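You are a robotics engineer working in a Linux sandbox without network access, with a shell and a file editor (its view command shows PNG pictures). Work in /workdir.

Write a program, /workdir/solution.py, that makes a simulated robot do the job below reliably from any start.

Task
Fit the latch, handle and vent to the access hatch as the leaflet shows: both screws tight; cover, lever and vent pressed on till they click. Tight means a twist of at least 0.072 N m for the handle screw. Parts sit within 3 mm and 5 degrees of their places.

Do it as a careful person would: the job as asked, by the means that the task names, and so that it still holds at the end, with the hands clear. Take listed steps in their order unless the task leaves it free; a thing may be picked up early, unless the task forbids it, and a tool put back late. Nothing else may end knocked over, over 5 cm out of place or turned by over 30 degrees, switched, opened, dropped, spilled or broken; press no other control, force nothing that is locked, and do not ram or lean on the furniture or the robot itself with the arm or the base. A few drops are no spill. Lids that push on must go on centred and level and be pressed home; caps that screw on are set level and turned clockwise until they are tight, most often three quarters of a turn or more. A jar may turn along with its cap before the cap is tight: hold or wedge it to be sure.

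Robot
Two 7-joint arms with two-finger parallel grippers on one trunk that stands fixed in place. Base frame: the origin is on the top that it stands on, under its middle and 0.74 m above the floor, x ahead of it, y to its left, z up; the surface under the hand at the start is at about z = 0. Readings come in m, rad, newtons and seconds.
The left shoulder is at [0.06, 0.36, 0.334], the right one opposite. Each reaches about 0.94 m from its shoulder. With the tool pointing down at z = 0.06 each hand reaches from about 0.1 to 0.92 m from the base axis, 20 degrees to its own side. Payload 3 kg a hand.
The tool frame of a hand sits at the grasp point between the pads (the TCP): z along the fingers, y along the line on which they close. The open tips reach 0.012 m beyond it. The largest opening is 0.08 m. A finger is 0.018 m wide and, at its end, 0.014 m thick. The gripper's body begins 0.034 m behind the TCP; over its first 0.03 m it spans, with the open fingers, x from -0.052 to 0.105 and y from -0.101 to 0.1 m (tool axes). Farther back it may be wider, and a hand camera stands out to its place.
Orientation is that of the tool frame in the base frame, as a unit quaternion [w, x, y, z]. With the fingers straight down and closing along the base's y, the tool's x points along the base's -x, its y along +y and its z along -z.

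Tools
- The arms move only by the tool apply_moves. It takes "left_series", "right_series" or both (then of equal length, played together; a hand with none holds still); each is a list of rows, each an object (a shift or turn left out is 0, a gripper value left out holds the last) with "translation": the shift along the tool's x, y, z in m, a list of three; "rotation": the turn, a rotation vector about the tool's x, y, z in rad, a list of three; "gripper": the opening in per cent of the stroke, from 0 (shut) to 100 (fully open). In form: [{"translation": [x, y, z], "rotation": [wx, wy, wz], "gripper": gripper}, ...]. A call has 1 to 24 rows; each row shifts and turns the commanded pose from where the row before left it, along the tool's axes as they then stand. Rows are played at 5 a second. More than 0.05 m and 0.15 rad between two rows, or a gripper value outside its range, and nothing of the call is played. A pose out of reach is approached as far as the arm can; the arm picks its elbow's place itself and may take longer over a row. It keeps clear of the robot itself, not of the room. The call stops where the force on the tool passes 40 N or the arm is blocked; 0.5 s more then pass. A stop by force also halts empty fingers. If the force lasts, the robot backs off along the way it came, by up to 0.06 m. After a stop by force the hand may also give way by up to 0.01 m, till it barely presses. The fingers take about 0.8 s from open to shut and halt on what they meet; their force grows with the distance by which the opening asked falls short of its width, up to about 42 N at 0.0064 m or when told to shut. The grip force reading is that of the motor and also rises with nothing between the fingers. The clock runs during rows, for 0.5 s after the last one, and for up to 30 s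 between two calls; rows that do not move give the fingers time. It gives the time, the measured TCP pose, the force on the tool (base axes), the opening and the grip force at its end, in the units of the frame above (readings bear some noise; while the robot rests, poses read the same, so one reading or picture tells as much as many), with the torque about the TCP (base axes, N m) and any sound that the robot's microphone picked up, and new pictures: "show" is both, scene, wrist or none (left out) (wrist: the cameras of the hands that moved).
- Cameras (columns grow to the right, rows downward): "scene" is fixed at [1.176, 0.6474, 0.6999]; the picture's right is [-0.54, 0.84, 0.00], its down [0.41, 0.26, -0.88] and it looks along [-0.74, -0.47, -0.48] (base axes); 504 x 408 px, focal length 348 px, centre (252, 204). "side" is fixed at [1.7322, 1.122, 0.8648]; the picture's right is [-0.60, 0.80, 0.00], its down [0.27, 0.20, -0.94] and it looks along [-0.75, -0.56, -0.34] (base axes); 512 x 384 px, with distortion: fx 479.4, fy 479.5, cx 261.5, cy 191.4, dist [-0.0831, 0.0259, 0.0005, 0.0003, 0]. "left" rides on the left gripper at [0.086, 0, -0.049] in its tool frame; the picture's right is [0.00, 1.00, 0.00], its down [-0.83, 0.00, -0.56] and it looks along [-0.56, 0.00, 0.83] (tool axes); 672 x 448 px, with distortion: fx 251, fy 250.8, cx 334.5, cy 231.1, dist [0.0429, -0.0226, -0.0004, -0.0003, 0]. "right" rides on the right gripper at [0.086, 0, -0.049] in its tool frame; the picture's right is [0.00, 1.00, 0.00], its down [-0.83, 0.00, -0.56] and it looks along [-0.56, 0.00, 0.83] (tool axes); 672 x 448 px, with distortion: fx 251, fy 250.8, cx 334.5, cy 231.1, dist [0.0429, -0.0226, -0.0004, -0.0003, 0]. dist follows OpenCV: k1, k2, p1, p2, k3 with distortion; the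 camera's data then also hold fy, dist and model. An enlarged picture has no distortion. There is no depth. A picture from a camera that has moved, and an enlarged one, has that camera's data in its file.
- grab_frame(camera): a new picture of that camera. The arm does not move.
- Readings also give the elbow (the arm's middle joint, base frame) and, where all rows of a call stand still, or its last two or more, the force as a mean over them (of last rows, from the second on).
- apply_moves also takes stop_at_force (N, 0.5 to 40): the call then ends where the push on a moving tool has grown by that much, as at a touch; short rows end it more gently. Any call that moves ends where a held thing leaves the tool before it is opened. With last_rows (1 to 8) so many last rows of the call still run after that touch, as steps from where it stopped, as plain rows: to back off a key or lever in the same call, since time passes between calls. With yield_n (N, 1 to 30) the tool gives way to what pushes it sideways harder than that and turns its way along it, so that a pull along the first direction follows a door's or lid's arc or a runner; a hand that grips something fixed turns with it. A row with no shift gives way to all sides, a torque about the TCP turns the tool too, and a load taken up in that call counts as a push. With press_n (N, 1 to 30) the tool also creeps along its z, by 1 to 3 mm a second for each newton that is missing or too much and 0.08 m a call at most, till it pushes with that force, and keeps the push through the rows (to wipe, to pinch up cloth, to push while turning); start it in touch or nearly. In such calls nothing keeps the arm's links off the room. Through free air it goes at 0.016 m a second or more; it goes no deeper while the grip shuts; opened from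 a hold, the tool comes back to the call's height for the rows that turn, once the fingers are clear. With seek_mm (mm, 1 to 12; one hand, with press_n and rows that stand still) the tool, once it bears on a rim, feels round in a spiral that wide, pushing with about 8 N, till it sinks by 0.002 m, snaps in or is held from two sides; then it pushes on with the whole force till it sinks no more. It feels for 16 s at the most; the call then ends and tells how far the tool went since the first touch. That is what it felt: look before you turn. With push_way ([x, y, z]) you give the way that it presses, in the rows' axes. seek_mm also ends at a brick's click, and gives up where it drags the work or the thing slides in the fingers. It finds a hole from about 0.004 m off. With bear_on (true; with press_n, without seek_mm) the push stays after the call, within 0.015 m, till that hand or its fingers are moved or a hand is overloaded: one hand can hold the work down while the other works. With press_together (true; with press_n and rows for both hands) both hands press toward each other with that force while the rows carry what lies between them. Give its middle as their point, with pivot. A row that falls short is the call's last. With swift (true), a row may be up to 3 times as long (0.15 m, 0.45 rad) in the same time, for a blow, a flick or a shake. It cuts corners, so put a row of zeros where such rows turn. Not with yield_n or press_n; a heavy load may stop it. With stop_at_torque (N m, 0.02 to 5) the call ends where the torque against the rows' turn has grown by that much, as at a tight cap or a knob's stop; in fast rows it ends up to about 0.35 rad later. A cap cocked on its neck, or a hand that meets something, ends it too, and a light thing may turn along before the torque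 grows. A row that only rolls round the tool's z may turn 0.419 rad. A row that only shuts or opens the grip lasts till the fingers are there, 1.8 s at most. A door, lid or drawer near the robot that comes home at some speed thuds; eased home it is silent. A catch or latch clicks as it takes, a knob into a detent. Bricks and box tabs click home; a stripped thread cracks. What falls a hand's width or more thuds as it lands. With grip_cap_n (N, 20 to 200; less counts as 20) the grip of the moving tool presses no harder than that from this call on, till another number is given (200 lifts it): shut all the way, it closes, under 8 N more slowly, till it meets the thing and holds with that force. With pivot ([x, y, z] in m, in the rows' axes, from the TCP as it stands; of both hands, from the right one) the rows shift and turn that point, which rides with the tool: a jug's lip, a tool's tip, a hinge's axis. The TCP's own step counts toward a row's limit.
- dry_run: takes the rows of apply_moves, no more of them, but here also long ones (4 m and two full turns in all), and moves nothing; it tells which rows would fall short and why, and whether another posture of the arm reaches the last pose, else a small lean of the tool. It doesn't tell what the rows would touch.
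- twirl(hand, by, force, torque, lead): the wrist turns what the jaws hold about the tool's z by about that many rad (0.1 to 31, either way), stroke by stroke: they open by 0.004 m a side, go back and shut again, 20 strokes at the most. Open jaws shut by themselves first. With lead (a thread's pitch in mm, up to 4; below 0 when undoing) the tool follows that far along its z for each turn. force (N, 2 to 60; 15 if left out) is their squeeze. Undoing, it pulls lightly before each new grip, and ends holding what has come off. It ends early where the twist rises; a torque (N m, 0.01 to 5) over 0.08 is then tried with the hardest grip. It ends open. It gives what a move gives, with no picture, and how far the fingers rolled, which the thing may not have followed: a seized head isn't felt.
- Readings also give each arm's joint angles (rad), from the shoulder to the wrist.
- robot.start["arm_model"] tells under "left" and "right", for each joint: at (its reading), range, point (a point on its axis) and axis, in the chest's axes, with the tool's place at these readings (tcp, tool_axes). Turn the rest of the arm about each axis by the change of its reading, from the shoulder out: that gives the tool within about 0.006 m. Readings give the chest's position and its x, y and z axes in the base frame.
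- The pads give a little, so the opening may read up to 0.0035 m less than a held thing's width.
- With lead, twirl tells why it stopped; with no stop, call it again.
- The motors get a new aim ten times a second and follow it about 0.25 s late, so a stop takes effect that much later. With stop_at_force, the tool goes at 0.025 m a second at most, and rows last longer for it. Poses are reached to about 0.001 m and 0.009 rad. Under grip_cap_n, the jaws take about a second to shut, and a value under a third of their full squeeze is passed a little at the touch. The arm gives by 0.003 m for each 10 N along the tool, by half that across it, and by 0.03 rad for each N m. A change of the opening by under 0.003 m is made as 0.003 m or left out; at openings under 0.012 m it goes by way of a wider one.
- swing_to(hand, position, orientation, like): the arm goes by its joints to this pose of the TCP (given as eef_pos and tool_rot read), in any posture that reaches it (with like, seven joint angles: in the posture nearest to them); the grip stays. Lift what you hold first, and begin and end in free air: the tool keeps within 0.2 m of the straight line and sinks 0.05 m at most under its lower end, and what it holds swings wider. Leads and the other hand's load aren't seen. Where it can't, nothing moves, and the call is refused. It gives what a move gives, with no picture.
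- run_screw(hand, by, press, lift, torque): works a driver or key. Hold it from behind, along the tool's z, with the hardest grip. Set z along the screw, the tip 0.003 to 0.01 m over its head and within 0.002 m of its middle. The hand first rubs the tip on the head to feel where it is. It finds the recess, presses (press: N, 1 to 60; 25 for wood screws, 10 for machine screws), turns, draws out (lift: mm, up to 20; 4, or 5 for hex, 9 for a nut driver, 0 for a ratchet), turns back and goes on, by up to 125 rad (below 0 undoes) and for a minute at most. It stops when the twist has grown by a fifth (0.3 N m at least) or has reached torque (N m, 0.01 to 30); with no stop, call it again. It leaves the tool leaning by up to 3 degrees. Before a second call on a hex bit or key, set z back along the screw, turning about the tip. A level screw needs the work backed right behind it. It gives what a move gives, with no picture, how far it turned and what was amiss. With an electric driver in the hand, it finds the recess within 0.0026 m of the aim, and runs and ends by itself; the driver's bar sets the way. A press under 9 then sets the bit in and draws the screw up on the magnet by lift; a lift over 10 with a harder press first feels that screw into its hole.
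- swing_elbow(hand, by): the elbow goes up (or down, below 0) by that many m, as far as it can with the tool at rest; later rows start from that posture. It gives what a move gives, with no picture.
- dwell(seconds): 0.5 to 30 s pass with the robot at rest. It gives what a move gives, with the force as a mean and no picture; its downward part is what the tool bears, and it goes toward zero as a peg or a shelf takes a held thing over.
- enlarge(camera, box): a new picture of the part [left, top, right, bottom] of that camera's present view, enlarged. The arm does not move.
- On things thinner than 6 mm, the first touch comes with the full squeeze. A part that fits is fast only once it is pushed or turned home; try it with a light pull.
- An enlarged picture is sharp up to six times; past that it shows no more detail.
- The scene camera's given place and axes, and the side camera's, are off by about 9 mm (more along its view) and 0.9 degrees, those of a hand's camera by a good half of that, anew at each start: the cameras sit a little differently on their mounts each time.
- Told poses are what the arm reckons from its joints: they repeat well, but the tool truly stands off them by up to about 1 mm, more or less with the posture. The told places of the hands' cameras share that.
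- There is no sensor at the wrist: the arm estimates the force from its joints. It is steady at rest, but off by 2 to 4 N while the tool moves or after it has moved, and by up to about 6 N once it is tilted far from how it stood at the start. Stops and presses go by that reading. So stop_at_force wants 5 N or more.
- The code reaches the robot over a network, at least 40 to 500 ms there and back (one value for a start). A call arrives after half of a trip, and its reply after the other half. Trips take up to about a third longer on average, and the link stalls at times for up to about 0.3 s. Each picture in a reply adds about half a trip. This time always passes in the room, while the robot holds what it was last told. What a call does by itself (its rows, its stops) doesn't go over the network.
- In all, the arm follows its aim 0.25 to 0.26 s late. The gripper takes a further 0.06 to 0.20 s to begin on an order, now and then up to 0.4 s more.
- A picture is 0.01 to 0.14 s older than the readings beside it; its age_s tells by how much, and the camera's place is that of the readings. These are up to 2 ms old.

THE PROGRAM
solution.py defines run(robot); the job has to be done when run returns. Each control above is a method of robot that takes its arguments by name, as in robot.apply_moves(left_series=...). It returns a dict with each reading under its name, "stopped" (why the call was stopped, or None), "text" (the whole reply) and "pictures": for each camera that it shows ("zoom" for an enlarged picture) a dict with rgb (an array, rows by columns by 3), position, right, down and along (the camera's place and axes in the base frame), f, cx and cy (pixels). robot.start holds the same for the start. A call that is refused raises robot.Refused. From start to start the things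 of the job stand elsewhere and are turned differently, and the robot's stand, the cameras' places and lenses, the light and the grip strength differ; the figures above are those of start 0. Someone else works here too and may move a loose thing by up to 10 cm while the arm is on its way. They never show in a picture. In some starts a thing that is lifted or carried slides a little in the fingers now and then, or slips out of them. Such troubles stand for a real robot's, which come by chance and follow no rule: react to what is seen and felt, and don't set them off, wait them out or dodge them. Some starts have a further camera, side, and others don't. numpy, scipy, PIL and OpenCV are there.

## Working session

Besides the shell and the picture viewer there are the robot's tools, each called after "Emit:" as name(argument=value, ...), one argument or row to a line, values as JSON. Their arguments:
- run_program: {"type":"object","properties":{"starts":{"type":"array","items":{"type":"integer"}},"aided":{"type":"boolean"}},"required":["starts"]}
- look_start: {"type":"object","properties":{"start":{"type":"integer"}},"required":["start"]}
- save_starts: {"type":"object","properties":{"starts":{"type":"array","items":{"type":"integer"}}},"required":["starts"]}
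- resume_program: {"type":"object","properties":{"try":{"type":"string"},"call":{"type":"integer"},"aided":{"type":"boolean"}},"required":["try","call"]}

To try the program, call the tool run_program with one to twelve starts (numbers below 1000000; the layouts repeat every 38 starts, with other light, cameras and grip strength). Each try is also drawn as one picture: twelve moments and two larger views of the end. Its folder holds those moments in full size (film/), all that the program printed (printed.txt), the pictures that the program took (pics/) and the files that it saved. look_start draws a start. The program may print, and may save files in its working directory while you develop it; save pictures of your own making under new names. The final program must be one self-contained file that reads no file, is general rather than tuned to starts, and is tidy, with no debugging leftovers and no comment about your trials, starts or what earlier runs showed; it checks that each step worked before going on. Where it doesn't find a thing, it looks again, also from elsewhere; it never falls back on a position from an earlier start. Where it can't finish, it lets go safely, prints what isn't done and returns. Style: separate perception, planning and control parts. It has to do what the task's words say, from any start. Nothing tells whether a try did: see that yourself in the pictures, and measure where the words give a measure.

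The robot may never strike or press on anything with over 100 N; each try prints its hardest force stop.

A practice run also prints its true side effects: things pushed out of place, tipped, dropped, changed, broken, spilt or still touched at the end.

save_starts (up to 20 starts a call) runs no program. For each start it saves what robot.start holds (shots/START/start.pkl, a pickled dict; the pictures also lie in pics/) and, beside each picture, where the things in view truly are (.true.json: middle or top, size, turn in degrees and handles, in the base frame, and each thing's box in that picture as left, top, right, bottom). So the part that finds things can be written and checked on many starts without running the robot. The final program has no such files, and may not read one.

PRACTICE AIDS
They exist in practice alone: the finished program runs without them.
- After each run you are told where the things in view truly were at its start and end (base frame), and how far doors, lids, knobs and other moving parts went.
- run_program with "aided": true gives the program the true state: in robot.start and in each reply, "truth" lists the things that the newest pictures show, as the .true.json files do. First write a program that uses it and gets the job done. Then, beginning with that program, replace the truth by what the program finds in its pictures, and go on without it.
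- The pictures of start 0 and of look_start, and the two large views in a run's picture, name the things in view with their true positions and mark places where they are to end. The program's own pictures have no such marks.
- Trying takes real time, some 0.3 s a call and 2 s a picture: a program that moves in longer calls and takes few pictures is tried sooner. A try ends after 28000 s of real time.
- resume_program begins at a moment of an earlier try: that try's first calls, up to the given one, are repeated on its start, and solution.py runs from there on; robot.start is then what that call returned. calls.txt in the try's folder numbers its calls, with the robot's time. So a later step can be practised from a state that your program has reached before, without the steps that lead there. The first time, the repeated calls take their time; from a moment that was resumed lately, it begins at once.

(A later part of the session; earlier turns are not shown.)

```bash
cd /workdir; cat src/g_control.py src/h_sight.py
```

```text
# ======================================================================================
# Control: one arm with its gripper and camera
# ======================================================================================

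class Hand:
    FULL_OPENING = 0.08
    CAMERA_AXES = axes_from((-0.5623, 0, 0.8269), (-0.8269, 0, -0.5623))

    def __init__(self, robot, side, world):
        self.robot, self.side, self.world = robot, side, world
        self.arm = Arm(robot.start, side)
        self.load = None
        self.clicks = 0
        self.read(robot.start)
        self.aim = self.pose
        first = robot.start["pictures"][side]
        self.lens = Picture(first)
        self.told_mount = frame(apply(inverse(self.pose), first["position"]), self.CAMERA_AXES)
        self.mount = np.eye(4)

    def read(self, reply):
        w, x, y, z = reply[f"{self.side}_tool_rot"]
        self.pose = frame(reply[f"{self.side}_eef_pos"], Rotation.from_quat([x, y, z, w]).as_matrix())
        self.joints = np.array(reply[f"{self.side}_joint angles"])
        self.opening = reply[f"{self.side}_finger_gap"]
        self.force = np.array(reply[f"{self.side}_wrist_force"])
        self.clicks += "click" in reply.get("text", "")
        centres = self.arm.spheres(self.arm.links(self.joints[None]))[0]
        self.world.arms[self.side] = ([(True, frame(c), np.full(3, r + 0.02)) for c, r in zip(centres, self.arm.radii)]
                                      + [(False, self.pose @ shift(0.025, 0, -0.08), np.array([0.11, 0.13, 0.12]))])
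        return reply

    def space(self, opening=None, without=()):
        return Space(self.world, self.arm, self.opening if opening is None else opening, self.load, without)

    def go(self, pose, *onward, posture=None, without=()):
        """Swings through free air to the pose, in a posture from which it can glide through the onward ones."""
        if posture is None:
            posture = self.space(without=without).best_posture(self.joints, pose, *onward)[0]
        route = None if posture is None else self.space().route(self.joints, posture)
        if route is None:
            raise Unreachable("there is no free way for the arm")
        for joints in route[:-1]:
            self.swing(self.arm.forward(joints), joints)
        self.swing(pose, route[-1])

    def go_to_any(self, options):
        """Goes to the start of the first of the options (cost, poses, posture) that it can get to."""
        for _, poses, posture in options:
            with contextlib.suppress(Unreachable):
                self.go(poses[0], posture=posture)
                return poses
        raise Unreachable("the arm can't reach the place")

    def swing(self, pose, joints, halvings=1):
        """Goes by the joints. A swing that is refused is split, and in the end made along straight lines."""
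        x, y, z, w = Rotation.from_matrix(pose[:3, :3]).as_quat()
        try:
            self.settle(pose, self.read(self.robot.swing_to(hand=self.side, position=pose[:3, 3].tolist(),
                                                            orientation=[w, x, y, z], like=joints.tolist())))
        except self.robot.Refused:
            between = np.linspace(self.joints, joints, 7)[1:-1]
            if halvings:
                self.swing(self.arm.forward(between[2]), between[2], halvings - 1)
                self.swing(pose, joints, halvings - 1)
            else:
                self.glide(*map(self.arm.forward, between), pose, step=20 * MM)
        if self.aim is not pose and difference(self.aim, pose)[0] > 0.1 * MM:
            raise Unreachable("the arm did not get to where it was sent")

    def settle(self, wanted, reply):
        """Keeps track of the pose that the motors aim at, and of whether the load is still there."""
        distance, angle = difference(self.pose, wanted)
        self.aim = self.pose if reply["stopped"] or distance > 8 * MM or angle > 0.1 else wanted
        if self.load is not None and (self.opening < 1 * MM or "left the" in (reply["stopped"] or "")):
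            name, self.load = self.load[0].name, None
            raise Trouble(f"the {name} slipped out of the fingers")

    def play(self, rows, **options):
        return self.read(self.robot.apply_moves(**{f"{self.side}_series": rows}, **options))

    def glide(self, *poses, step=15 * MM, **options):
        """Moves along straight lines through the poses, by at most a step per row. Tells how far short it ended."""
        path = [self.aim]
        for pose in poses:
            distance, angle = difference(path[-1], pose)
            count = max(1, math.ceil(max(distance / step, angle / min(8 * step, 0.14))))
            path += [blend(path[-1], pose, (i + 1) / count) for i in range(count)]
        for first in range(0, len(path) - 1, 24):
            part = path[first:first + 25]
            steps = [inverse(a) @ b for a, b in zip(part, part[1:])]
            reply = self.play([{"translation": s[:3, 3].tolist(), "rotation": vector_of(s[:3, :3]).tolist()}
                               for s in steps], **options)
            self.settle(part[-1], reply)
            if self.aim is not part[-1]:
                break
        return difference(self.pose, poses[-1])[0]

    def feel_along(self, *poses, force=8, step=4 * MM):
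        """Glides till it meets something. A stop that does not come again at the same place was no touch."""
        poses, before = list(poses), np.inf
        while True:
            short = self.glide(poses[0], step=step, stop_at_force=force)
            if short < 1.5 * MM and len(poses) > 1:
                poses, before = poses[1:], np.inf
            elif short < 1.5 * MM or before - short < 2 * MM:
                return difference(self.pose, poses[-1])[0]
            else:
                before = short
                self.glide(blend(self.pose, poses[0], -3 * MM / short))

    def get_clear(self):
        """Lifts the hand into free air."""
        lifted = self.space().lifted(self.aim)
        if lifted is not None and difference(lifted, self.aim)[0] > 1 * MM:
            self.glide(lifted, step=8 * MM)

    def set_opening(self, opening):
        if abs(opening - self.opening) > 1.5 * MM:
            self.play([{"gripper": float(np.clip(100 * opening / self.FULL_OPENING, 0, 100))}])

    def grip(self, force):
        self.play([{"gripper": 0}], grip_cap_n=force)

    def zoom(self, points, margin=0.0, is_of_load=False):
        """An enlarged picture of the part of the view that holds the points."""
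        pixels, depth = self.lens.project(np.array(points), self.pose @ self.told_mount @ self.mount)
        low, high = np.clip([pixels.min(0), pixels.max(0)], 0, self.lens.size)
        half = (high - low) / 2 + margin * self.lens.focal / depth.min()
        half = self.lens.size / 2 * np.clip((2 * half / self.lens.size).max(), 1 / 6, 1)
        middle = np.clip((low + high) / 2, half, self.lens.size - half)
        reply = self.robot.enlarge(camera=self.side, box=[*(middle - half).tolist(), *(middle + half).tolist()])
        picture = Picture(reply["pictures"]["zoom"], self.mount)
        self.pose = picture.told @ inverse(self.told_mount)
        picture.in_the_way = hand_shape(self.opening).placed(self.pose)[:9]
        if self.load is not None and not is_of_load:
            picture.in_the_way += self.load[0].shape.placed(self.pose @ self.load[1])
        return picture

    def wide_picture(self):
        return Picture(self.robot.grab_frame(camera=self.side)["pictures"][self.side])


# ======================================================================================
# Control: looking
# ======================================================================================

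def look_for_bench(hands):
    """Raises both hands, looks across the bench from there, and gives its rough pose."""
    for hand in hands:
        hand.glide(frame((*hand.pose[:2, 3], 0.46), hand.pose[:3, :3]), step=45 * MM)
    found = [(0.0, None)]
    for aside in (0, 25 * DEG, -25 * DEG, 55 * DEG, -55 * DEG):
        for hand in hands:
            place = place_of(plan_rest(hand))
            yaw = math.atan2(-place[1], 0.5 - place[0]) - aside * np.sign(place[1])
            hand.go(frame(place, downward(yaw, 5 * DEG)))
            picture = hand.wide_picture()
            found += [find_bench(picture, near) for _, near in sorted(yellow_places(picture), key=lambda b: -b[0])[:3]]
        score, bench = max(found, key=lambda item: item[0])
        if aside and score > 0.14:
            return bench
    raise Trouble("the bench with the driver was not found")


def level_points(pose, xs, ys, z):
    return apply(pose, [(x, y, z) for x in xs for y in ys])


class Sight:
    """Moves the camera of a hand about and keeps the world up to date with what it shows."""

    PATCH = np.array([[-0.2, -0.11], [0.59, 0.31]])
    TILES = ((-0.06, 0.18), (0.19, 0.18), (0.44, 0.18), (0.44, -0.01), (0.19, -0.01), (-0.06, -0.01))
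    # The merit of a fit that is believed where a thing is expected, and of one that ends a search.
    SURE, PLAIN = 0.55, 0.7

    def __init__(self, hand):
        self.hand, self.world = hand, hand.world

    def views(self, points, distance, slant, count=1, earlier=(), without=(), margin=12 * MM, azimuth=None):
        """Pictures of the points from so many sides."""
        pictures = []
        for _ in range(count):
            eyes = [place_of(picture.pose) for picture in (*earlier, *pictures)]
            self.hand.go_to_any(plan_views(self.hand, points, distance, slant, eyes, azimuth, without))
            pictures.append(self.hand.zoom(points, margin))
        return pictures

    def match(self, thing, pictures, poses, pose_spread, reach, restarts=0, pivot=None):
        shape = PLATE_IN_RECESS if thing.kind is PLATE and thing.fitted else thing.kind.shape
        return best_fit(pictures, shape, poses, pose_spread, reach, self.world.solids([thing]), restarts, pivot)

    # The whole bench

    def tile_view(self, x, y, earlier):
        """A picture of one tile of the bench. A later one makes a point of what the earlier ones missed."""
        points = level_points(self.world.bench, x + np.linspace(-0.125, 0.125, 9), y + np.linspace(-0.095, 0.095, 7), 4 * MM)
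        fixed = self.world.solids(self.world.parts)
        points = points[Solids(fixed + SURROUNDINGS.placed(self.world.bench)).distances(points).min(-1) > 0]
        if len(points) < 4:
            return []
        missed = [points[hidden(points, place_of(picture.pose), fixed)] for picture in earlier]
        try:
            return self.views(np.vstack([points] + 3 * missed), 0.33, (20 if earlier else 12) * DEG, 1, earlier)
        except Unreachable:
            return []

    def scan(self, earlier=None):
        """One more picture of each tile, added to its earlier ones."""
        return [before + self.tile_view(*tile, before) for tile, before in zip(self.TILES, earlier or [[]] * 6)]

    def survey(self):
        """Finds the hatch, the error of the camera's mount, the exact place of the holders, and the parts."""
        world, spindle = self.world, next(part for part in self.world.parts if part.kind is SPINDLE)
        tiles = self.scan()
        world.hatch.pose = find_hatch(sum(tiles, []), world.bench, self.PATCH, world.shapes()).pose
        tiles = self.scan(tiles)
        far = sum(tiles, [])
        fit = calibrate(far, self.views(self.recess_points(), 0.16, 35 * DEG, 3), self.hand.mount, world.hatch.pose, [])
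        if fit.score < 0.6:
            raise Trouble("the hatch was not found")
        world.hatch.pose = fit.pose
        world.bench = refine_bench(far, world.bench, [(HATCH.shape, fit.pose)]).pose
        world.driver.pose, spindle.pose = world.bench @ DRIVER_IN_HOLDER, world.bench @ SPINDLE_IN_HOLDER
        world.is_surveyed = True
        self.list_parts(far)

    def list_parts(self, pictures):
        """Finds the parts whose places are not known, the plainest first."""
        order = (VENT, COVER, PLATE, LATCH, CASSETTE, LEVER, SPINDLE, SCREW)
        for part in sorted((part for part in self.world.parts if part.pose is None), key=lambda p: order.index(p.kind)):
            fits = self.candidates(part, pictures, self.PATCH, False)
            part.pose = fits[0].pose if fits and fits[0].merit > 0.4 else None

    def review(self):
        """Looks over the whole bench again, for things that are no longer where they were."""
        pictures = sum(self.scan(self.scan()), [])
        for part in self.world.loose():
            fit = self.match(part, pictures, [part.pose], LYING_SPREAD, 3 * MM)
            if fit.score < 0.35 and part.kind is not SPINDLE:
                part.pose = None
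        self.list_parts(pictures)

    # The hatch

    def recess_points(self):
        return level_points(self.world.hatch.pose @ SPINDLE_AXIS, (-0.035, 0.035), (-0.035, 0.057), HATCH_TOP)

    def locate_hatch(self):
        """Checks the hatch's pose from above, and searches for it where it has gone."""
        world, hatch = self.world, self.world.hatch
        pictures = self.views(level_points(hatch.pose, (-0.125, 0.125), (-0.095, 0.095), HATCH_TOP), 0.3, 20 * DEG, margin=0.04)
        fit = self.match(hatch, pictures, [hatch.pose], spread(6, 6, 0, 0, 0, 3), 8 * MM)
        for _ in range(2):
            if fit.score > 0.65:
                break
            pictures += sum(self.scan(), [])
            fit = find_hatch(pictures, world.bench, self.PATCH, world.shapes([hatch, *world.parts]))
            fit = best_fit(pictures, HATCH.shape, [fit.pose], spread(6, 6, 0, 0, 0, 3), 8 * MM, world.solids([hatch, *world.parts]))
        if fit.score < 0.55:
            raise Trouble("the hatch was not found")
        world.move_hatch(fit.pose)

    def refit_hatch(self, pictures, near, anchor=None):
        """Corrects the hatch's pose by what close pictures show around a place, of it or of a part on it."""
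        hatch = self.world.hatch
        anchor = anchor or hatch
        fit = self.match(anchor, pictures, [anchor.pose], spread(1.5, 1.5, 0, 0, 0, 0.3), 3 * MM, 6, frame(near))
        if fit.count > 20:
            if fit.score < 0.5:
                raise Trouble(f"the {anchor.name} is not where it was")
            self.world.move_hatch(fit.pose @ inverse(anchor.pose) @ hatch.pose)

    # Loose parts

    def candidates(self, part, pictures, patch, thorough):
        world = self.world
        solids = Solids(world.solids([part]))

        def is_free(height):
            return lambda places: solids.distances(places + (height + 4 * MM) * EZ).min(-1) > 3 * MM

        def on_hatch(places):
            inside = is_inside(False, np.array([0.125, 0.095, 1]), apply(inverse(world.hatch.pose), places))
            return inside & is_free(HATCH_TOP)(places)

        levels = [(0.0, (lambda places: True) if part.kind is LEVER else is_free(0.0))]
        if part.taken_from is not None:
            levels.append((HATCH_TOP, on_hatch))
        return search_part(part.kind, pictures, world.bench, patch, world.shapes([part]), levels, thorough)

    def confirm(self, part, pose):
        """Looks closely at a place where the part may be, and gives the best fit there."""
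        kind, part.pose = part.kind, pose
        is_standing = kind is SPINDLE and abs(pose[2, 2]) > 0.9
        pictures = self.views(apply(pose, kind.corners), 0.14 + kind.radius, 28 * DEG, 2, without=[part])
        rests = [] if kind is LEVER or is_standing else resting_like(self.world, kind, pose)
        fits = [self.match(part, pictures, rests, LYING_SPREAD, 4 * MM, 3)] if rests else []
        if not fits or fits[0].merit < self.PLAIN:
            fits.append(self.match(part, pictures, [pose], STANDING_SPREAD if is_standing else 0.6 * PROPPED_SPREAD,
                                   4 * MM, 8))
            fits[-1].merit -= 0.08 * bool(rests)
        part.pose = None
        return max(fits, key=lambda fit: fit.merit)

    def search(self, part, pictures, patch):
        """Looks closely at the likeliest places that pictures of a patch show, and gives the fits there."""
        tried = []
        for thorough in (False, True):
            for fit in self.candidates(part, pictures, patch, thorough)[:3]:
                if fit.merit > 0.4 and all(has_shifted(part.kind, fit.pose, pose, 6 * MM) for pose in tried):
                    tried.append(fit.pose)
                    with contextlib.suppress(Unreachable):
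                        yield self.confirm(part, fit.pose)
                    part.pose = None

    def locate(self, part):
        """Finds a part: where it was, else around there, else anywhere on the bench."""
        world, best = self.world, None
        if part.pose is not None:
            part.last_place = part.middle if part.last_place is None else part.last_place
            best = self.confirm(part, part.pose)
            if best.merit > self.SURE:
                part.pose, part.last_place = best.pose, None
                return
        for wide in (False, True, True)[part.last_place is None:]:
            if wide:
                self.locate_hatch()
                pictures, patch = sum(self.scan(self.scan()), []), self.PATCH
            else:
                x, y, _ = apply(inverse(world.bench), part.last_place)
                patch = np.clip([(x - 0.13, y - 0.13), (x + 0.13, y + 0.13)], *self.PATCH)
                pictures = self.views(level_points(world.bench, *np.linspace(*patch, 6).T, 0.02), 0.3, 18 * DEG, 3)
            for fit in self.search(part, pictures, patch):
                best = fit if best is None or fit.merit > best.merit else best
                if best.merit > self.PLAIN:
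                    break
            if best is not None and best.merit > (self.SURE if wide else self.PLAIN):
                part.pose, part.last_place = best.pose, None
                return
        raise Trouble(f"the {part.name} was not found")

    def glance(self, thing, pose_spread):
        """Corrects a thing's pose by one picture from where the hand is, if that shows enough of it."""
        picture = self.hand.zoom(apply(thing.pose, thing.kind.corners), 8 * MM)
        fit = self.match(thing, [picture], [thing.pose], pose_spread, 3 * MM, 2)
        if abs(fit.state[2]) > 1.5 * MM:
            fit = self.match(thing, [picture], [thing.pose], pose_spread * (3, 3, 1, 1, 1, 1), 3 * MM, 2)
        if fit.share > 0.3:
            if fit.score < 0.45:
                raise Trouble(f"the {thing.name} is not where it was")
            thing.pose = fit.pose

    # What the hand holds

    def measure_load(self, thing, guesses=()):
        """Measures how a thing sits between the fingers."""
        hand, (kind, held) = self.hand, self.hand.load
        picture = hand.zoom(apply(hand.pose @ held, kind.corners), 10 * MM, is_of_load=True)
        poses = [hand.pose @ guess for guess in (held, *guesses)]
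        if kind is SCREW:
            fit = fit_held_screw(picture, poses, hand.pose[:3, 1], self.world.solids())
        else:
            fit = self.match(thing, [picture], poses, NUDGED_SPREAD if guesses else HELD_SPREAD[kind], 2.5 * MM, 4, hand.pose)
            if fit.score < 0.7:
                slid = self.match(thing, [picture], poses, SLID_SPREAD, 6 * MM, 24, hand.pose)
                fit = slid if slid.score > fit.score + 0.1 else fit
        if fit.score < 0.4:
            raise Trouble(f"the {thing.name} does not sit in the fingers as it should")
        hand.load = kind, inverse(hand.pose) @ fit.pose

    # What has been fitted

    def inspect(self, part):
        """Looks at a part that was left at its seat. Gives its pose there, or None if it is not there."""
        world, kind = self.world, part.kind
        home = seated_like(world, part, part.pose)
        points = apply(home, kind.corners)
        points = points[points[:, 2] > 0.05] if kind is not LATCH else points[kind.corners[:, 1] > 0.05]
        azimuths = [yaw_of(home) + turned * DEG for turned in (60, 120)] if kind is LATCH else [None, None]
        pictures = []
        for azimuth in azimuths:
            pictures += self.views(points, 0.13 + kind.radius, (45 if kind is LATCH else 32) * DEG, 1, pictures,
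                                   [world.hatch, *world.riders()][kind is LATCH:], 25 * MM, azimuth)
        guess, part.pose = part.pose, home
        self.refit_hatch(pictures, points.mean(0), anchor_of(world, part))
        home = part.pose
        blockers = world.solids([part, world.hatch] if kind is CASSETTE else [part])
        fit = best_fit(pictures, kind.shape, [home, guess], SEATED_SPREAD, 3 * MM, blockers, 2)
        part.pose = guess
        return fit.pose if fit.score > 0.45 else None
```

```bash
cd /workdir; cat src/i_handling.py src/f_moves.py
```

```text
# ======================================================================================
# Control: taking, putting down and making room
# ======================================================================================

class Handling:
    """Moves things about with one hand."""

    FIRM, GENTLE = 200, 25

    def __init__(self, hand, sight):
        self.hand, self.sight, self.world = hand, sight, hand.world
        self.held = None

    def take(self, thing, reach):
        hand, kind, planned = self.hand, thing.kind, thing.pose
        has_room = hand.space(hand.FULL_OPENING).gaps(reach.out[-1:])[0] > 8 * MM
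        hand.set_opening(hand.FULL_OPENING if has_room else reach.opening)
        hand.go(*reach.out[::-1], reach.tool, *reach.over, without=[thing])
        self.sight.glance(thing, GLANCE_SPREAD)
        correction = thing.pose @ inverse(planned)
        way_in = [correction @ pose for pose in (*reach.out[::-1], reach.tool)]
        hand.set_opening(reach.opening)
        if hand.feel_along(*way_in[1:]) > 2 * MM:
            hand.glide(*way_in[-2::-1])
            raise Trouble(f"the fingers met something on their way to the {thing.name}")
        hand.grip(self.GENTLE if kind in (COVER, VENT) else self.FIRM)
        if hand.opening < 0.6 * grasps_of(kind).widths[reach.grasp] - 3 * MM and not reach.is_nudged or hand.opening < 1 * MM:
            hand.set_opening(reach.opening)
            hand.glide(*way_in[-2::-1])
            raise Trouble(f"the fingers missed the {thing.name}")
        unturned = inverse(hand.pose) @ thing.pose
        unturned[1, 3] -= apply(unturned, place_of(inverse(reach.held)))[1]
        thing.taken_from, thing.pose = thing.pose, None
        self.held, hand.load = thing, (kind, reach.held)
        hand.glide(*(correction @ pose for pose in reach.over), step=8 * MM)
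        self.sight.measure_load(thing, [blend(reach.held, unturned, share) for share in (0.5, 1)] if reach.is_nudged else ())

    def let_go(self, opening, way_out):
        """Opens the fingers and leaves by a way that is given as seen from the tool."""
        hand, thing, tool = self.hand, self.held, self.hand.aim
        thing.pose = hand.pose @ hand.load[1]
        self.held = hand.load = None
        hand.set_opening(opening)
        hand.glide(*(tool @ pose for pose in way_out), step=8 * MM)

    def put_down(self, places, anyhow=False):
        """Leaves the held part at the best of the places; anyhow, wherever it first touches there."""
        hand, part = self.hand, self.held
        for _ in range(3):
            reaches = plan_putting(hand, part, places)
            if not reaches:
                break
            reach, held = reaches[0], hand.load[1]
            hand.go(*reach.over[::-1], reach.tool, *reach.out, without=[part])
            if not anyhow:
                self.sight.measure_load(part)
                if has_shifted(part.kind, held, hand.load[1], 2.5 * MM):
                    continue
            hand.glide(reach.over[0])
            if hand.feel_along(reach.tool) < 4 * MM or anyhow:
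                return self.let_go(reach.opening, [inverse(reach.tool) @ pose for pose in reach.out])
            hand.glide(*reach.over)
            places = [place for place in places if np.linalg.norm(place[1][:2, 3] - (reach.tool @ held)[:2, 3]) > 0.03]
        raise Trouble(f"there is no place to put the {part.name} down")

    def empty_hand(self):
        """Gets rid of the held part, even if it is not known just how it sits in the fingers."""
        hand, part = self.hand, self.held
        with contextlib.suppress(Trouble):
            return self.put_down([(0, pose) for pose in stopovers(self.world, part)]
                                 + [(1 + rank, pose) for rank, pose in parking_places(self.world, part, [])], True)
        if not self.note_drop():
            hand.feel_along(frame((*hand.aim[:2, 3], 0), hand.aim[:3, :3]))
            self.let_go(min(hand.opening + 6 * MM, hand.FULL_OPENING), [inverse(hand.aim) @ moved(hand.aim, EZ * 0.06)])

    def note_drop(self):
        """Tells whether the held thing has left the fingers, and if so, notes where to look for it."""
        hand, thing = self.hand, self.held
        if thing is None or hand.load is not None:
            return False
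        self.held, thing.last_place = None, place_of(hand.pose)
        likely = [thing.taken_from] + ([self.world.hatch.pose @ thing.seat.home] if thing.seat else [])
        thing.pose = next((pose for pose in likely if np.linalg.norm((place_of(pose) - thing.last_place)[:2]) < 0.03), None)
        return True

    def park(self, part, keep_out):
        """Moves a loose part out of the way, if it can be reached, and tells whether it could."""
        self.sight.locate(part)
        places = list(parking_places(self.world, part, keep_out))
        reach = plan_fetch(self.hand, part, lambda: places)
        if reach:
            self.take(part, reach)
            self.put_down(places)
        return bool(reach)

    def drag_hatch(self, goal):
        """Slides the hatch over the bench by one of its walls, in as many strokes as that takes."""
        hand, world, lift = self.hand, self.world, EZ * 45 * MM
        for _ in range(6):
            distance, angle = difference(world.hatch.pose, goal)
            if distance < 6 * MM and angle < 3 * DEG:
                return
            planned = world.hatch.pose
            drag = plan_drag(hand, hatch_path(planned, goal))
            if not drag:
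                break
            tools, width, posture = drag
            hand.set_opening(width + 8 * MM)
            hand.go(moved(tools[0], lift), posture=posture)
            around = level_points(planned @ VENT_AXIS, (-0.04, 0.07), (-0.08, 0.04), HATCH_TOP)
            self.sight.refit_hatch([hand.zoom(around)], place_of(tools[0]))
            grasp = inverse(planned) @ tools[0]
            if hand.feel_along(world.hatch.pose @ grasp) < 2 * MM:
                hand.grip(self.FIRM)
                hand.glide(*tools[1:], step=5 * MM)
                world.move_hatch(flat(*(hand.pose @ inverse(grasp))[:2, 3], 0, yaw_of(hand.pose @ inverse(grasp))))
                hand.set_opening(width + 8 * MM)
            hand.glide(moved(hand.pose, lift), step=8 * MM)
            self.sight.locate_hatch()
        raise Trouble("the hatch could not be slid to where it is needed")

    def move_hatch(self, wishes=()):
        for path, in_the_way, keep_out in itertools.islice(plan_hatch_move(self.hand, wishes), 4):
            if all(self.park(part, keep_out) for part in in_the_way):
                return self.drag_hatch(path[-1])
        raise Trouble("there is no room to move the hatch")

    def make_way(self, part, at_seat):
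        """Moves what keeps the hand from a part, or from its seat."""
        hand, world = self.hand, self.world
        others = [other for other in world.loose() if other is not part]
        if at_seat:
            accesses, movable = [seat_accesses(hand, part, others)[0][1]], others
        else:
            accesses, movable = sources(hand, part, [world.hatch, *world.riders(), *others]), [world.hatch, *others]
        rooms = [swept_by(reach, part.kind) for reach in some_reaches(accesses)]
        options = [(room, blockers_of(room, movable)) for room in rooms]
        for room, blockers in sorted(options, key=lambda option: len(option[1]) + 2 * (world.hatch in option[1]))[:4]:
            if blockers == [world.hatch]:
                return self.move_hatch([room for room, blockers in options if blockers == [world.hatch]])
            if blockers and all(self.park(other, room) for other in blockers if other is not world.hatch):
                return
        raise Trouble(f"the hand can't get at the {part.name}" + "'s seat" * at_seat)

    def fetch(self, part):
        """Gets the part into the hand in a way that lets it go to its seat, and gives the reach there."""
        hand, world = self.hand, self.world
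        for _ in range(9):
            if self.held is None:
                if not leaves_seats_free(world, world.hatch.pose[None]).all():
                    self.move_hatch()
                self.sight.locate(part)
            seat = Choice(seat_accesses(hand, part))
            stops = functools.cache(functools.partial(rank_stopovers, hand, part, seat))
            if self.held is None:
                is_open = bool(best_transfer(seat))
                reach = is_open and plan_fetch(hand, part, stops, seat)
                if not reach:
                    self.make_way(part, at_seat=not is_open)
                    continue
                self.take(part, reach)
            delivery = plan_delivery(hand, part)
            if delivery:
                return delivery
            self.put_down(stops())
        raise Trouble(f"the {part.name} could not be got into the right grip")


# ======================================================================================
# Planning: getting a part from where it lies to its seat
# ======================================================================================

# How far above its place a part may be let go where the fingertips would touch first.
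RAISES = (0, 1 * MM, 2.5 * MM)


def nudges(kind):
    """The nudges that the part will follow, the smallest first."""
    most = {SCREW: 45, LEVER: 15}.get(kind, 0 if kind.is_round else 30)
    shifts = [0] if kind is SPINDLE else [0, -12 * MM, 12 * MM, -24 * MM, 24 * MM]
    pairs = itertools.product(np.arange(-most, most + 1, 15) * DEG, shifts)
    return sorted(pairs, key=lambda nudge: abs(nudge[0]) + 25 * abs(nudge[1]))


def sources(hand, part, without=()):
    """The accesses to a loose part that leave room for the hand, the plainest first."""
    for nudge in nudges(part.kind):
        for play in (8 * MM,) if any(nudge) else (8 * MM, 4 * MM):
            access = Access(hand, part.kind, part.pose, play, [part, *without], nudge=nudge)
            if access.usable.any():
                yield access


def release_pose(world, part):
    return world.hatch.pose @ moved(part.seat.home, part.seat.short)


def seated_like(world, part, pose):
    """The pose of the part at its seat that is most like the given one."""
    return min((world.hatch.pose @ part.seat.home @ copy for copy in part.kind.symmetries),
               key=lambda home: difference(home, pose)[1])


def misfit(world, part, pose):
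    """How far a part at that pose is beside its way into the seat, how far short of home, and by what angle."""
    home, way = seated_like(world, part, pose), world.hatch.pose[:3, :3] @ unit(part.seat.way)
    offset = apply(pose, part.kind.middle) - apply(home, part.kind.middle)
    angle = angle_between(pose[:3, 2], home[:3, 2]) if part.kind.is_round else difference(pose, home)[1]
    return np.linalg.norm(np.cross(offset, way)), -offset @ way, angle


def is_near_seat(world, part):
    aside, out, angle = misfit(world, part, part.pose)
    return aside < 6 * MM and -6 * MM < out < 0.04 and angle < 20 * DEG


def has_shifted(kind, before, after, tolerance):
    return np.linalg.norm(apply(before, kind.corners) - apply(after, kind.corners), axis=1).max() > tolerance


def anchor_of(world, part):
    """The thing that shows best where the part's seat is."""
    kind = {SCREW: PLATE, COVER: PLATE, LEVER: COVER}.get(part.kind)
    return next((other for other in world.parts if other.kind is kind), world.hatch)


def shows_enough(hand, kind, grasps):
    """With which grasps the hand's camera can tell where a part is. A screw must point past its own head."""
    if kind is not SCREW:
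        return True
    cosines = unit(grasps.poses[:, :3] @ hand.told_mount[:, 3])[:, 2]
    return (cosines < math.cos(13 * DEG)) & (cosines > math.cos(65 * DEG)) & (grasps.widths < 15 * MM)


def seat_accesses(hand, part, without=(), grasps=None, raised=0.0):
    """The accesses to a part's seat, with their costs. The lever can also wait there, turned the wrong way."""
    grasps, world = grasps or grasps_of(part.kind), hand.world
    pose, way = moved(release_pose(world, part), EZ * raised), world.hatch.pose[:3, :3] @ part.seat.way
    return [(5 * bool(yaw), Access(hand, part.kind, pose @ turn(EZ, yaw * DEG), 5 * MM, [part, *without], way, grasps,
                                   shows_enough(hand, part.kind, grasps)))
            for yaw in ((0, 90, 180, 270) if part.kind is LEVER else (0,))]


def plan_delivery(hand, part):
    """The reach by which the part that the hand holds gets to its seat."""
    for raised in RAISES:
        transfer = best_transfer(Choice(seat_accesses(hand, part, (), Grasps.in_use(hand), raised)))
        if transfer:
            return transfer[1]
    return None


def plan_leaving(hand, part, pose, way=-0.03 * EZ):
    """The cost and the reach by which the part that the hand holds gets to a pose."""
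    for raised in RAISES:
        transfer = best_transfer(Access(hand, part.kind, moved(pose, EZ * raised), 5 * MM, [part], way, Grasps.in_use(hand)))
        if transfer:
            return transfer[0] + 400 * raised, transfer[1]
    return None


def stopovers(world, part):
    """Poses in which the part can wait on the hatch's top, clear of its holes and of what is on it."""
    kind, others = part.kind, Solids(world.solids([part, world.hatch]))
    own = Solids(kind.shape.solids)
    spots = ((-40, -42), (45, 50), (-62, -48), (65, 52)) if kind.radius < 0.05 else ((-25, -45), (30, 45), (0, 0))
    for (x, y), up, step in itertools.product(spots, kind.ups, range(1 if kind in (VENT, CASSETTE) else 12)):
        yaw = 150 * DEG * step
        pose = world.hatch.pose @ kind.lying(up, x * MM, y * MM, yaw, HATCH_TOP + 0.5 * MM)
        corners = apply(inverse(world.hatch.pose) @ pose, kind.corners)[:, :2]
        if np.all(np.abs(corners) < (0.135, 0.105)) and others.gaps(own, [pose]).min() > 8 * MM:
            yield pose


def parking_places(world, part, keep_out):
    """Poses on the bench, with room around them and away from the solids that are to be kept clear."""
    kind = part.kind
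    grid = apply(world.bench, [(x, y, 0) for x in np.arange(-0.08, 0.55, 0.015) for y in np.arange(-0.06, 0.25, 0.015)])
    low = Solids(world.solids([part]) + keep_out).distances(grid + 10 * MM * EZ).min(1) - kind.radius
    high = Solids(world.solids([part]) + keep_out).distances(grid + 70 * MM * EZ).min(1) - kind.radius
    room = np.min([low, 0.6 * high, 0.02 - 1.5 * (world.overhang(grid) + kind.radius)], 0)
    up = max(kind.ups, key=lambda up: up @ (part.pose[2, :3] if part.pose is not None else EZ))
    for rank in range(5):
        best = np.argmax(room)
        if room[best] > 3 * MM:
            for step in range(1 if kind in (VENT, CASSETTE) else 8):
                yield rank, kind.lying(up, *grid[best, :2], yaw_of(world.bench) + 135 * DEG * step, 0.5 * MM)
        room[np.linalg.norm(grid - grid[best], axis=1) < 0.04] = -1


def rank_stopovers(hand, part, seat):
    """The stopovers with the cost of getting on from there.

    Those from which the part can go straight to its seat come first, then those that lie most like them.
    """
    onward = [Access(hand, part.kind, pose, 8 * MM, [part], wanted=seat.usable) for pose in stopovers(hand.world, part)]
    good = []
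    for access in sorted(onward, key=lambda access: np.min(seat.grasps.costs + access.priors + seat.priors))[:16]:
        transfer = best_transfer(access, seat, patience=8)
        good += [(transfer[0], access.pose)] if transfer else []
    ups = [pose[2, :3] for _, pose in good] or [EZ]
    rest = [(20 + 10 * min(angle_between(access.pose[2, :3], up) for up in ups), access.pose) for access in onward]
    return sorted(good + rest, key=lambda place: round(place[0], 1))


def plan_putting(hand, part, places, source=None):
    """The reaches at the source (if the part is not held yet) and at the best of the places (cost, pose)."""
    best, found = (np.inf,), 0
    for cost, pose in places:
        if cost + 1 > best[0] or found >= 4:
            break
        if source is None:
            transfer = plan_leaving(hand, part, pose)
        else:
            transfer = best_transfer(source, Access(hand, part.kind, pose, 5 * MM, [part], wanted=source.usable),
                                     patience=8)
        if transfer:
            best, found = min(best, (cost + transfer[0], *transfer[1:]), key=lambda option: option[0]), found + 1
    return best[1:]


def plan_fetch(hand, part, places, seat=None):
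    """The reach by which to take a part so that it can go to its seat, or else to one of places()."""
    for source in itertools.islice(sources(hand, part), 6):
        direct = seat and best_transfer(source, seat)
        if direct:
            return direct[1]
        reaches = best_transfer(source) and plan_putting(hand, part, places(), source)
        if reaches:
            return reaches[0]
    return None


def some_reaches(accesses, count=40):
    """Reaches with the hand turned in many different ways."""
    found = []
    for access in itertools.islice(accesses, 8):
        costs = access.costs + access.grasps.costs[access.grasp]
        while costs.min() < np.inf and len(found) < count:
            row = np.argmin(costs)
            found += filter(None, [access.reach(row)])
            costs[np.einsum("nij,ij->n", access.tools[:, :3, :3], access.tools[row, :3, :3]) > 2.97] = np.inf
    return found


def swept_by(reach, kind):
    """The solids of hand and part along a reach."""
    hand = hand_shape(reach.opening)
    return ([solid for pose in (reach.tool, *reach.out) for solid in hand.placed(pose)]
            + [solid for pose in (reach.tool, *reach.over) for solid in kind.shape.placed(pose @ reach.held)])


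def blockers_of(solids, things):
    """The things that are in the way of the solids."""
    return [thing for thing in things
            if Solids(solids).gaps(Solids(thing.kind.shape.solids), [thing.pose]).min() < 2.5 * MM]


# ======================================================================================
# Planning: moving the hatch
# ======================================================================================

def hatch_solids(world):
    """The hatch with all that is in or on it, in its own frame."""
    riders = [solid for part in world.riders() for solid in part.kind.shape.placed(inverse(world.hatch.pose) @ part.pose)]
    return HATCH.shape.solids + riders


def leaves_seats_free(world, hatches):
    """For which of the hatch's poses the hand has room at all the seats that are still empty."""
    room, free = Solids(SURROUNDINGS.placed(world.bench) + world.solids([world.hatch, *world.parts])), True
    for part in (part for part in world.parts if not part.fitted and part.kind in (LATCH, COVER, VENT)):
        if part.kind is LATCH:
            tools = [frame((-0.062, 0.17, 0.035), downward(yaw)) for yaw in (90 * DEG, -90 * DEG)]
        else:
            tools = [frame((*part.seat.home[:2, 3], 0.065), downward(yaw * DEG)) for yaw in (0, 90, 180, 270)]
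        gaps = [room.gaps(hand_solids(30 if part.kind is LATCH else 70), hatches @ tool, 0.02, 0.0).min(1) for tool in tools]
        free &= np.sum(np.array(gaps) > 8 * MM, 0) >= (2 if part.kind is COVER else 1)
    return free


def hatch_path(start, goal):
    distance, angle = difference(start, goal)
    count = max(2, math.ceil(distance / 0.02 + angle / (10 * DEG)))
    return np.array([blend(start, goal, share) for share in np.linspace(0, 1, count + 1)])


def plan_drag(hand, path, without=()):
    """How the hand can drag the hatch furthest along the path: its poses, the wall's width and the posture."""
    world, best = hand.world, None
    for (point, yaw, width), flip in itertools.product(HATCH_WALLS, (0, math.pi)):
        space = Space(world, hand.arm, width + 8 * MM, None, [world.hatch, *world.riders(), *without])
        grasp = frame(point, downward(yaw + flip))
        tools = path @ grasp
        lift = EZ * 45 * MM
        riders = hatch_solids(world)[len(HATCH.shape.solids):]
        if riders and Solids(riders).gaps(space.hand, [grasp]).min() < 3 * MM:
            continue
        free = np.minimum(space.hand_gaps(tools), space.hand_gaps([moved(tool, lift) for tool in tools])) > 5 * MM
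        count = len(tools) if free.all() else int(np.argmin(free))
        while count > 1:
            posture, cost = space.best_posture(hand.joints, moved(tools[0], lift), *tools[:count],
                                               moved(tools[count - 1], lift))
            if posture is not None:
                best = min(best or (np.inf,), (cost - 10 * count, tools[:count], width, posture), key=lambda o: o[0])
                break
            count -= 1 + count // 5
    return best and best[1:]


def plan_hatch_move(hand, wishes=()):
    """A path for the hatch to where its seats are free and it keeps out of one of the wishes (lists of solids).

    Also gives the loose parts that have to go first, and the solids that they have to stay away from.
    """
    world, start = hand.world, hand.world.hatch.pose
    own, movable = Solids(hatch_solids(world)), [world.hatch, *world.parts]
    fixed = Solids(SURROUNDINGS.placed(world.bench)[1:] + world.solids(movable))
    steps = np.arange(-9, 10) * 15 * MM
    moves = np.array(list(itertools.product(steps, steps, np.arange(-11, 12) * 15 * DEG)))
    goals = np.array([flat(*(start[:3, 3] + (x, y, 0)), yaw_of(start) + yaw) for x, y, yaw in moves])
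    costs = np.hypot(moves[:, 0], moves[:, 1]) + 0.1 * np.abs(moves[:, 2])
    corners = apply(inverse(world.bench), np.einsum("nij,cj->nci", goals[:, :3, :3], HATCH.corners[:8]) + goals[:, None, :3, 3])
    keep = np.nonzero(np.all(corners[..., :2] < world.BENCH_TOP[1], (1, 2)) & (costs > 0))[0]
    keep = keep[fixed.gaps(Solids(HATCH.shape.solids[:1]), goals[keep], 0.01).min(1) > 4 * MM]
    keep = keep[leaves_seats_free(world, goals[keep])]
    if wishes:
        keep = keep[np.any([Solids(wish).gaps(own, goals[keep], 0.01, 0.0).min(1) > 8 * MM for wish in wishes], 0)]
    loose, options = [part for part in world.loose() if part not in world.riders()], []
    for index in keep[np.argsort(costs[keep])][:300]:
        path = hatch_path(start, goals[index])
        gaps = fixed.gaps(own, path, 0.01).min(1)
        if gaps.min() > min(gaps[0] - 1 * MM, 3 * MM):
            in_the_way = []
            for part in loose:
                gaps = Solids(part.kind.shape.placed(part.pose)).gaps(own, path, 0.01).min(1)
                in_the_way += [part] * bool(gaps.min() < min(gaps[0] - 1 * MM, 6 * MM))
            options.append((costs[index] + 0.07 * len(in_the_way), path, in_the_way))
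    for _, path, in_the_way in sorted(options, key=lambda option: option[0])[:40]:
        done = 1
        while done < len(path) and (drag := plan_drag(hand, path[done - 1:], in_the_way)):
            done += len(drag[0]) - 1
        if done == len(path):
            yield path, in_the_way, [solid for pose in path for solid in HATCH.shape.placed(pose)[:1]]
```

```bash
cd /workdir; cat dev/rig.py dev/h.py dev/lg.py dev/mm.py dev/ed.py stub.py; ls runs | tail -12
```

```text
# dev harness around the real job: logging, overlays, checkpoints
import lib
from h import *
STATE=dict(k=0,robot=None)
def f1(v): return '['+' '.join('%.1f'%x for x in v)+']'
def dshow(T): a,b=show(T); return f1(a)+f1(b)
import builtins
def both(*a,**k):
    with open('log.txt','a') as o: builtins.print(*a,file=o)
    if a[0].startswith(('Trouble','GAVE','END','Not done','Done')): builtins.print(*(str(x)[:110].replace('Trouble while trying to ','T ') for x in a))
import h
lib.print=h.print=print=both
def log(*a): print('  #%d t%.0f'%(STATE['robot'].n,STATE['robot'].last['t']),*a)
_bf=lib.best_fit
def bf(pictures,shape,poses,sp,reach,blockers,restarts=0,pivot=None,worth="merit"):
    f=_bf(pictures,shape,poses,sp,reach,blockers,restarts,pivot,worth); fr=sys._getframe(1); who=fr.f_code.co_name
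    if who=='match': who=fr.f_back.f_code.co_name
    if who=='best_of': who='measure_load'
    if who!='search_part':
        name=[k.name for k in vars(lib).values() if isinstance(k,Kind) and k.shape is shape]; name=name[0] if name else 'plate'; STATE['k']+=1
        mid=apply(poses[0],shape.corners().mean(0)); P=frame(mid,pivot[:3,:3] if who=='measure_load' else None)
        log(f"{STATE['k']} {who} {name} s{f.score:.2f} sh{f.share:.2f} d",dshow(inverse(P)@f.pose@inverse(poses[0])@P))
        os.makedirs('my',exist_ok=True); ps=f.pictures[-2:]
        cv2.imwrite(f"my/{STATE['k']:03d}_{who}_{name}.jpg",np.hstack([overlay(p,shape,f.pose,f.camera(f.pictures.index(p)),blockers,gain=1.3) for p in ps]))
    return f
lib.best_fit=bf
def wrap_method(cls,name,before=None,after=None):
    f=getattr(cls,name)
    def g(self,*a,**k):
        if before: before(self,*a,**k)
        r=f(self,*a,**k)
        if after: after(self,r,*a,**k)
        return r
    setattr(cls,name,g)
lean=lambda T:np.arccos(min(1,-T[2,2]))/DEG
wrap_method(Handling,'take',lambda s,t,r:log('TAKE',t.name,'lean %.0f'%lean(r.tool),'open %.0f'%(r.opening/MM),'nudged'*r.is_nudged,'tcp',f1(place_of(inverse(r.held))/MM)),lambda s,_,t,r:log('gap %.1f'%(s.hand.opening/MM)))
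wrap_method(Handling,'let_go',lambda s,*a:log('LETGO',s.held.name,'lean %.0f'%lean(s.hand.pose),'F',f1(s.hand.force),'at',dshow(inverse(s.world.hatch.pose)@s.hand.pose@s.hand.load[1])))
wrap_method(Handling,'drag_hatch',lambda s,g:log('DRAG',dshow(inverse(s.world.bench)@s.world.hatch.pose),'->',dshow(inverse(s.world.bench)@g)))
wrap_method(Handling,'make_way',lambda s,p,at_seat:log('MAKEWAY',p.name,at_seat))
wrap_method(Handling,'park',lambda s,p,k:log('PARK',p.name))
wrap_method(Sight,'survey',None,lambda s,_:log('SURVEY',s.hand.side,'mount',dshow(s.hand.mount),'missing',[p.name for p in s.world.parts if p.pose is None]))
def rd(s,r,reply):
    if STATE['robot'] is None: return
    e=' | '.join(l for l in extra(reply).split(' | ') if l and not l.startswith(('stopped','the call','Enlarged','stops so far'))) if 'text' in reply else ''
    if reply.get('stopped') or e and reply is not s.robot.start: log('REPLY',(reply.get('stopped') or '').replace('stopped in ','').replace('the force on the tool changed by as much','touch')[:60],e[:330],'z %.1f'%(s.pose[2,3]/MM),'F',f1(s.force))
wrap_method(Hand,'read',None,rd)
def go(robot,ck=None,upto=None,patch=None):
    robot=Proxy(robot); t0=time.time()
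    if ck: job,first,STATE['k']=restore(ck,robot)
    else: job,first=Job(robot),0
    STATE['robot']=robot
    if patch: patch(job)
    for i,(name,step) in list(enumerate(job.steps()))[first:upto]:
        print('STEP',i,name,'real %.0f'%(time.time()-t0))
        if not job.insist(name,step): print('GAVE UP',name); break
        checkpoint(str(i+1),robot,(job,i+1,STATE['k']))
    job.insist('get clear',job.withdraw)
    print('END real %.0f'%(time.time()-t0),'calls',robot.n,'t',robot.last['t'])
    return job
# dev harness: counting proxy, checkpoints, truth conversion
from vis import *
class Proxy:
    def __init__(s,robot,n0=0,verbose=False):
        s._r=robot; s.start=robot.start; s.Refused=robot.Refused; s.n=n0; s.truth={}; s.verbose=verbose; s.last=robot.start; s.note(robot.start)
    def note(s,r):
        for t in r.get('truth') or []:
            k=t['name']
            if k=='handle screw': continue
            s.truth[k]=t
        sc=[t for t in r.get('truth') or [] if t['name']=='handle screw']
        if sc: s.truth['screws']=sc
    def __getattr__(s,name):
        if name.startswith('_'): raise AttributeError(name)
        f=getattr(s._r,name)
        def call(**k):
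            try: r=f(**k)
            except s.Refused as e:
                h=k.get('hand','left'); print('REFUSED',name,{a:np.round(b,3).tolist() if not isinstance(b,str) and a[-6:]!='series' else '' for a,b in k.items()},'from',s.last.get(h+'_joint angles'),s.last.get(h+'_eef_pos'),e); raise
            s.n+=1; s.note(r)
            with open('log.pkl','ab') as o: pickle.dump((s.n,name,k,{a:b for a,b in r.items() if a!='pictures'}),o)
            if 't' in r: s.last=r
            if s.verbose and name not in('enlarge',): print('   #',s.n,name,r.get('t'),r.get('stopped') or '',extra(r))
            return r
        return call
import re
def extra(r):
    L=[l for l in r['text'].split('\n') if not re.match(r'(t:|left_|right_|left joints|right joints|chest|head|truth|stopped)',l.strip()) and l.strip()]
    return ' | '.join(L)[:400]
NAMES=dict(hatch='access hatch',latch='tubular latch',spindle='square spindle',cassette='spring cassette',plate='inner rose plate',cover='rose cover',lever='lever handle',vent='round vent',driver='electric cross screwdriver')
def tpose(n,t):
    c=t['centre']; y=t['yaw']*DEG
    if n=='hatch': return flat(c[0],c[1],0,y+np.pi)@shift(y=.0045)
    if n=='latch': return flat(c[0],c[1],0,y+np.pi)@shift(y=-.026)
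    if n=='spindle': return flat(*c,y)
    if n=='lever': return flat(c[0],c[1],c[2]-.022,y+np.pi/2)@shift(x=-.051)
    if n=='driver': return flat(c[0],c[1],.006,y+np.pi)
    return flat(c[0],c[1],0,y)
def tline(t): return f"{t['name']}: {[round(x*1000) for x in t['centre']]} yaw {t['yaw']} tilt {t['tilt']} z {t['foot_top_z']}" if 'centre' in t and 'yaw' in t else str(t)[:200]
def keep(tag,pic):
    os.makedirs('my',exist_ok=True); pickle.dump(pic,open(f'my/{tag}.pkl','wb'))
    cv2.imwrite(f'my/{tag}.png',np.clip(pic.rgb[...,::-1]*1.4,0,255).astype('u1'))
def checkpoint(tag,robot,state):
    os.makedirs('my',exist_ok=True)
    class P(pickle.Pickler):
        def persistent_id(s,o):
            if o is robot: return 'robot'
            if isinstance(o,Kind): return 'K'+o.name
            if isinstance(o,Seat): return 'S%d'%[x is o for x in SEATS].index(True)
    P(open(f'my/ck_{tag}.pkl','wb')).dump((robot.n,robot.truth,state)); print(' ck',tag,'call',robot.n)
def restore(path,robot):
    import lib
    class U(pickle.Unpickler):
        def persistent_load(s,p): return robot if p=='robot' else SEATS[int(p[1:])] if p[0]=='S' else getattr(lib,p[1:].upper())
    n,tr,state=U(open(path,'rb')).load(); robot.n=n; robot.truth.update(tr); return state
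import json,glob
def zooms(d,m=None):
    out=[]
    for f in sorted(glob.glob(d+'/pics/*_zoom.json')):
        p=Picture(dict(json.load(open(f)),rgb=cv2.imread(f[:-4]+'png')[...,::-1]),m); p.name=os.path.basename(f)[:3]; out.append(p)
    return out
def job_at(d,k):
    class R: start=load('/workdir/shots/%d/start.pkl'%(int(d.split('start')[1])%38)); Refused=Exception
    return restore(d+f'/my/ck_{k}.pkl',Proxy(R))[0]
import pickle,sys,numpy as np,glob
d=glob.glob('/workdir/runs/%s*'%sys.argv[1])[0]; a,b=int(sys.argv[2]),int(sys.argv[3]); side=sys.argv[4] if len(sys.argv)>4 else 'left'
f=open(d+'/log.pkl','rb')
while True:
    try: n,name,k,r=pickle.load(f)
    except EOFError: break
    if a<=n<=b and 't' in r and name!='enlarge':
        o={x:y for x,y in k.items() if 'series' not in x and x not in('hand','position','orientation','like')}
        print(n,name[:5],len(k.get(side+'_series',[])),o or '','t%.1f'%r['t'],(np.array(r[side+'_eef_pos'])*1000).round(1).tolist(),'q',np.round(r[side+'_joint angles'],2).tolist() if '-q' in sys.argv else '','F',r[side+'_wrist_force'],'gap %.1f'%(r[side+'_finger_gap']*1000),r.get('stopped') or '')
import sys,cv2,numpy as np
# usage: mm.py cols scale files... (keeps aspect; pads)
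cols=int(sys.argv[1]); sc=float(sys.argv[2]); ims=[]
for f in sys.argv[3:]:
    i=cv2.imread(f)
    for k in range(0,i.shape[1],672) if i.shape[1]%672==0 else [None]:
        j=i if k is None else i[:,k:k+672]
        j=cv2.resize(j,(int(672*sc),int(448*sc)),interpolation=cv2.INTER_AREA if sc<1 else cv2.INTER_CUBIC)
        cv2.putText(j,f.split('/')[-1][:-4],(4,14),0,0.5,(0,255,255),1); ims.append(j)
while len(ims)%cols: ims.append(np.zeros_like(ims[0]))
cv2.imwrite('/workdir/pics/m.png',np.vstack([np.hstack(ims[i:i+cols]) for i in range(0,len(ims),cols)]))
def sub(f,old,new,count=1):
    p='/workdir/src/'+f+'.py' if '/' not in f else f; s=open(p).read(); assert s.count(old)>=1,(f,old); assert count!=1 or s.count(old)==1,('many',f,old); open(p,'w').write(s.replace(old,new))
def between(f,a,b,new):
    p='/workdir/src/'+f+'.py' if '/' not in f else f; s=open(p).read(); i=s.index(a); j=len(s) if b is None else s.index(b,i+1); open(p,'w').write(s[:i]+new+s[j:])
import sys
sys.path.insert(0,'/workdir/dev')
exec(open('/workdir/dev/exp.py').read())
023_start74
023_start75
024_start12
025_start12
026_start1
026_start12
026_start29
026_start9
027_start105
027_start77
027_start85
027_start88
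```

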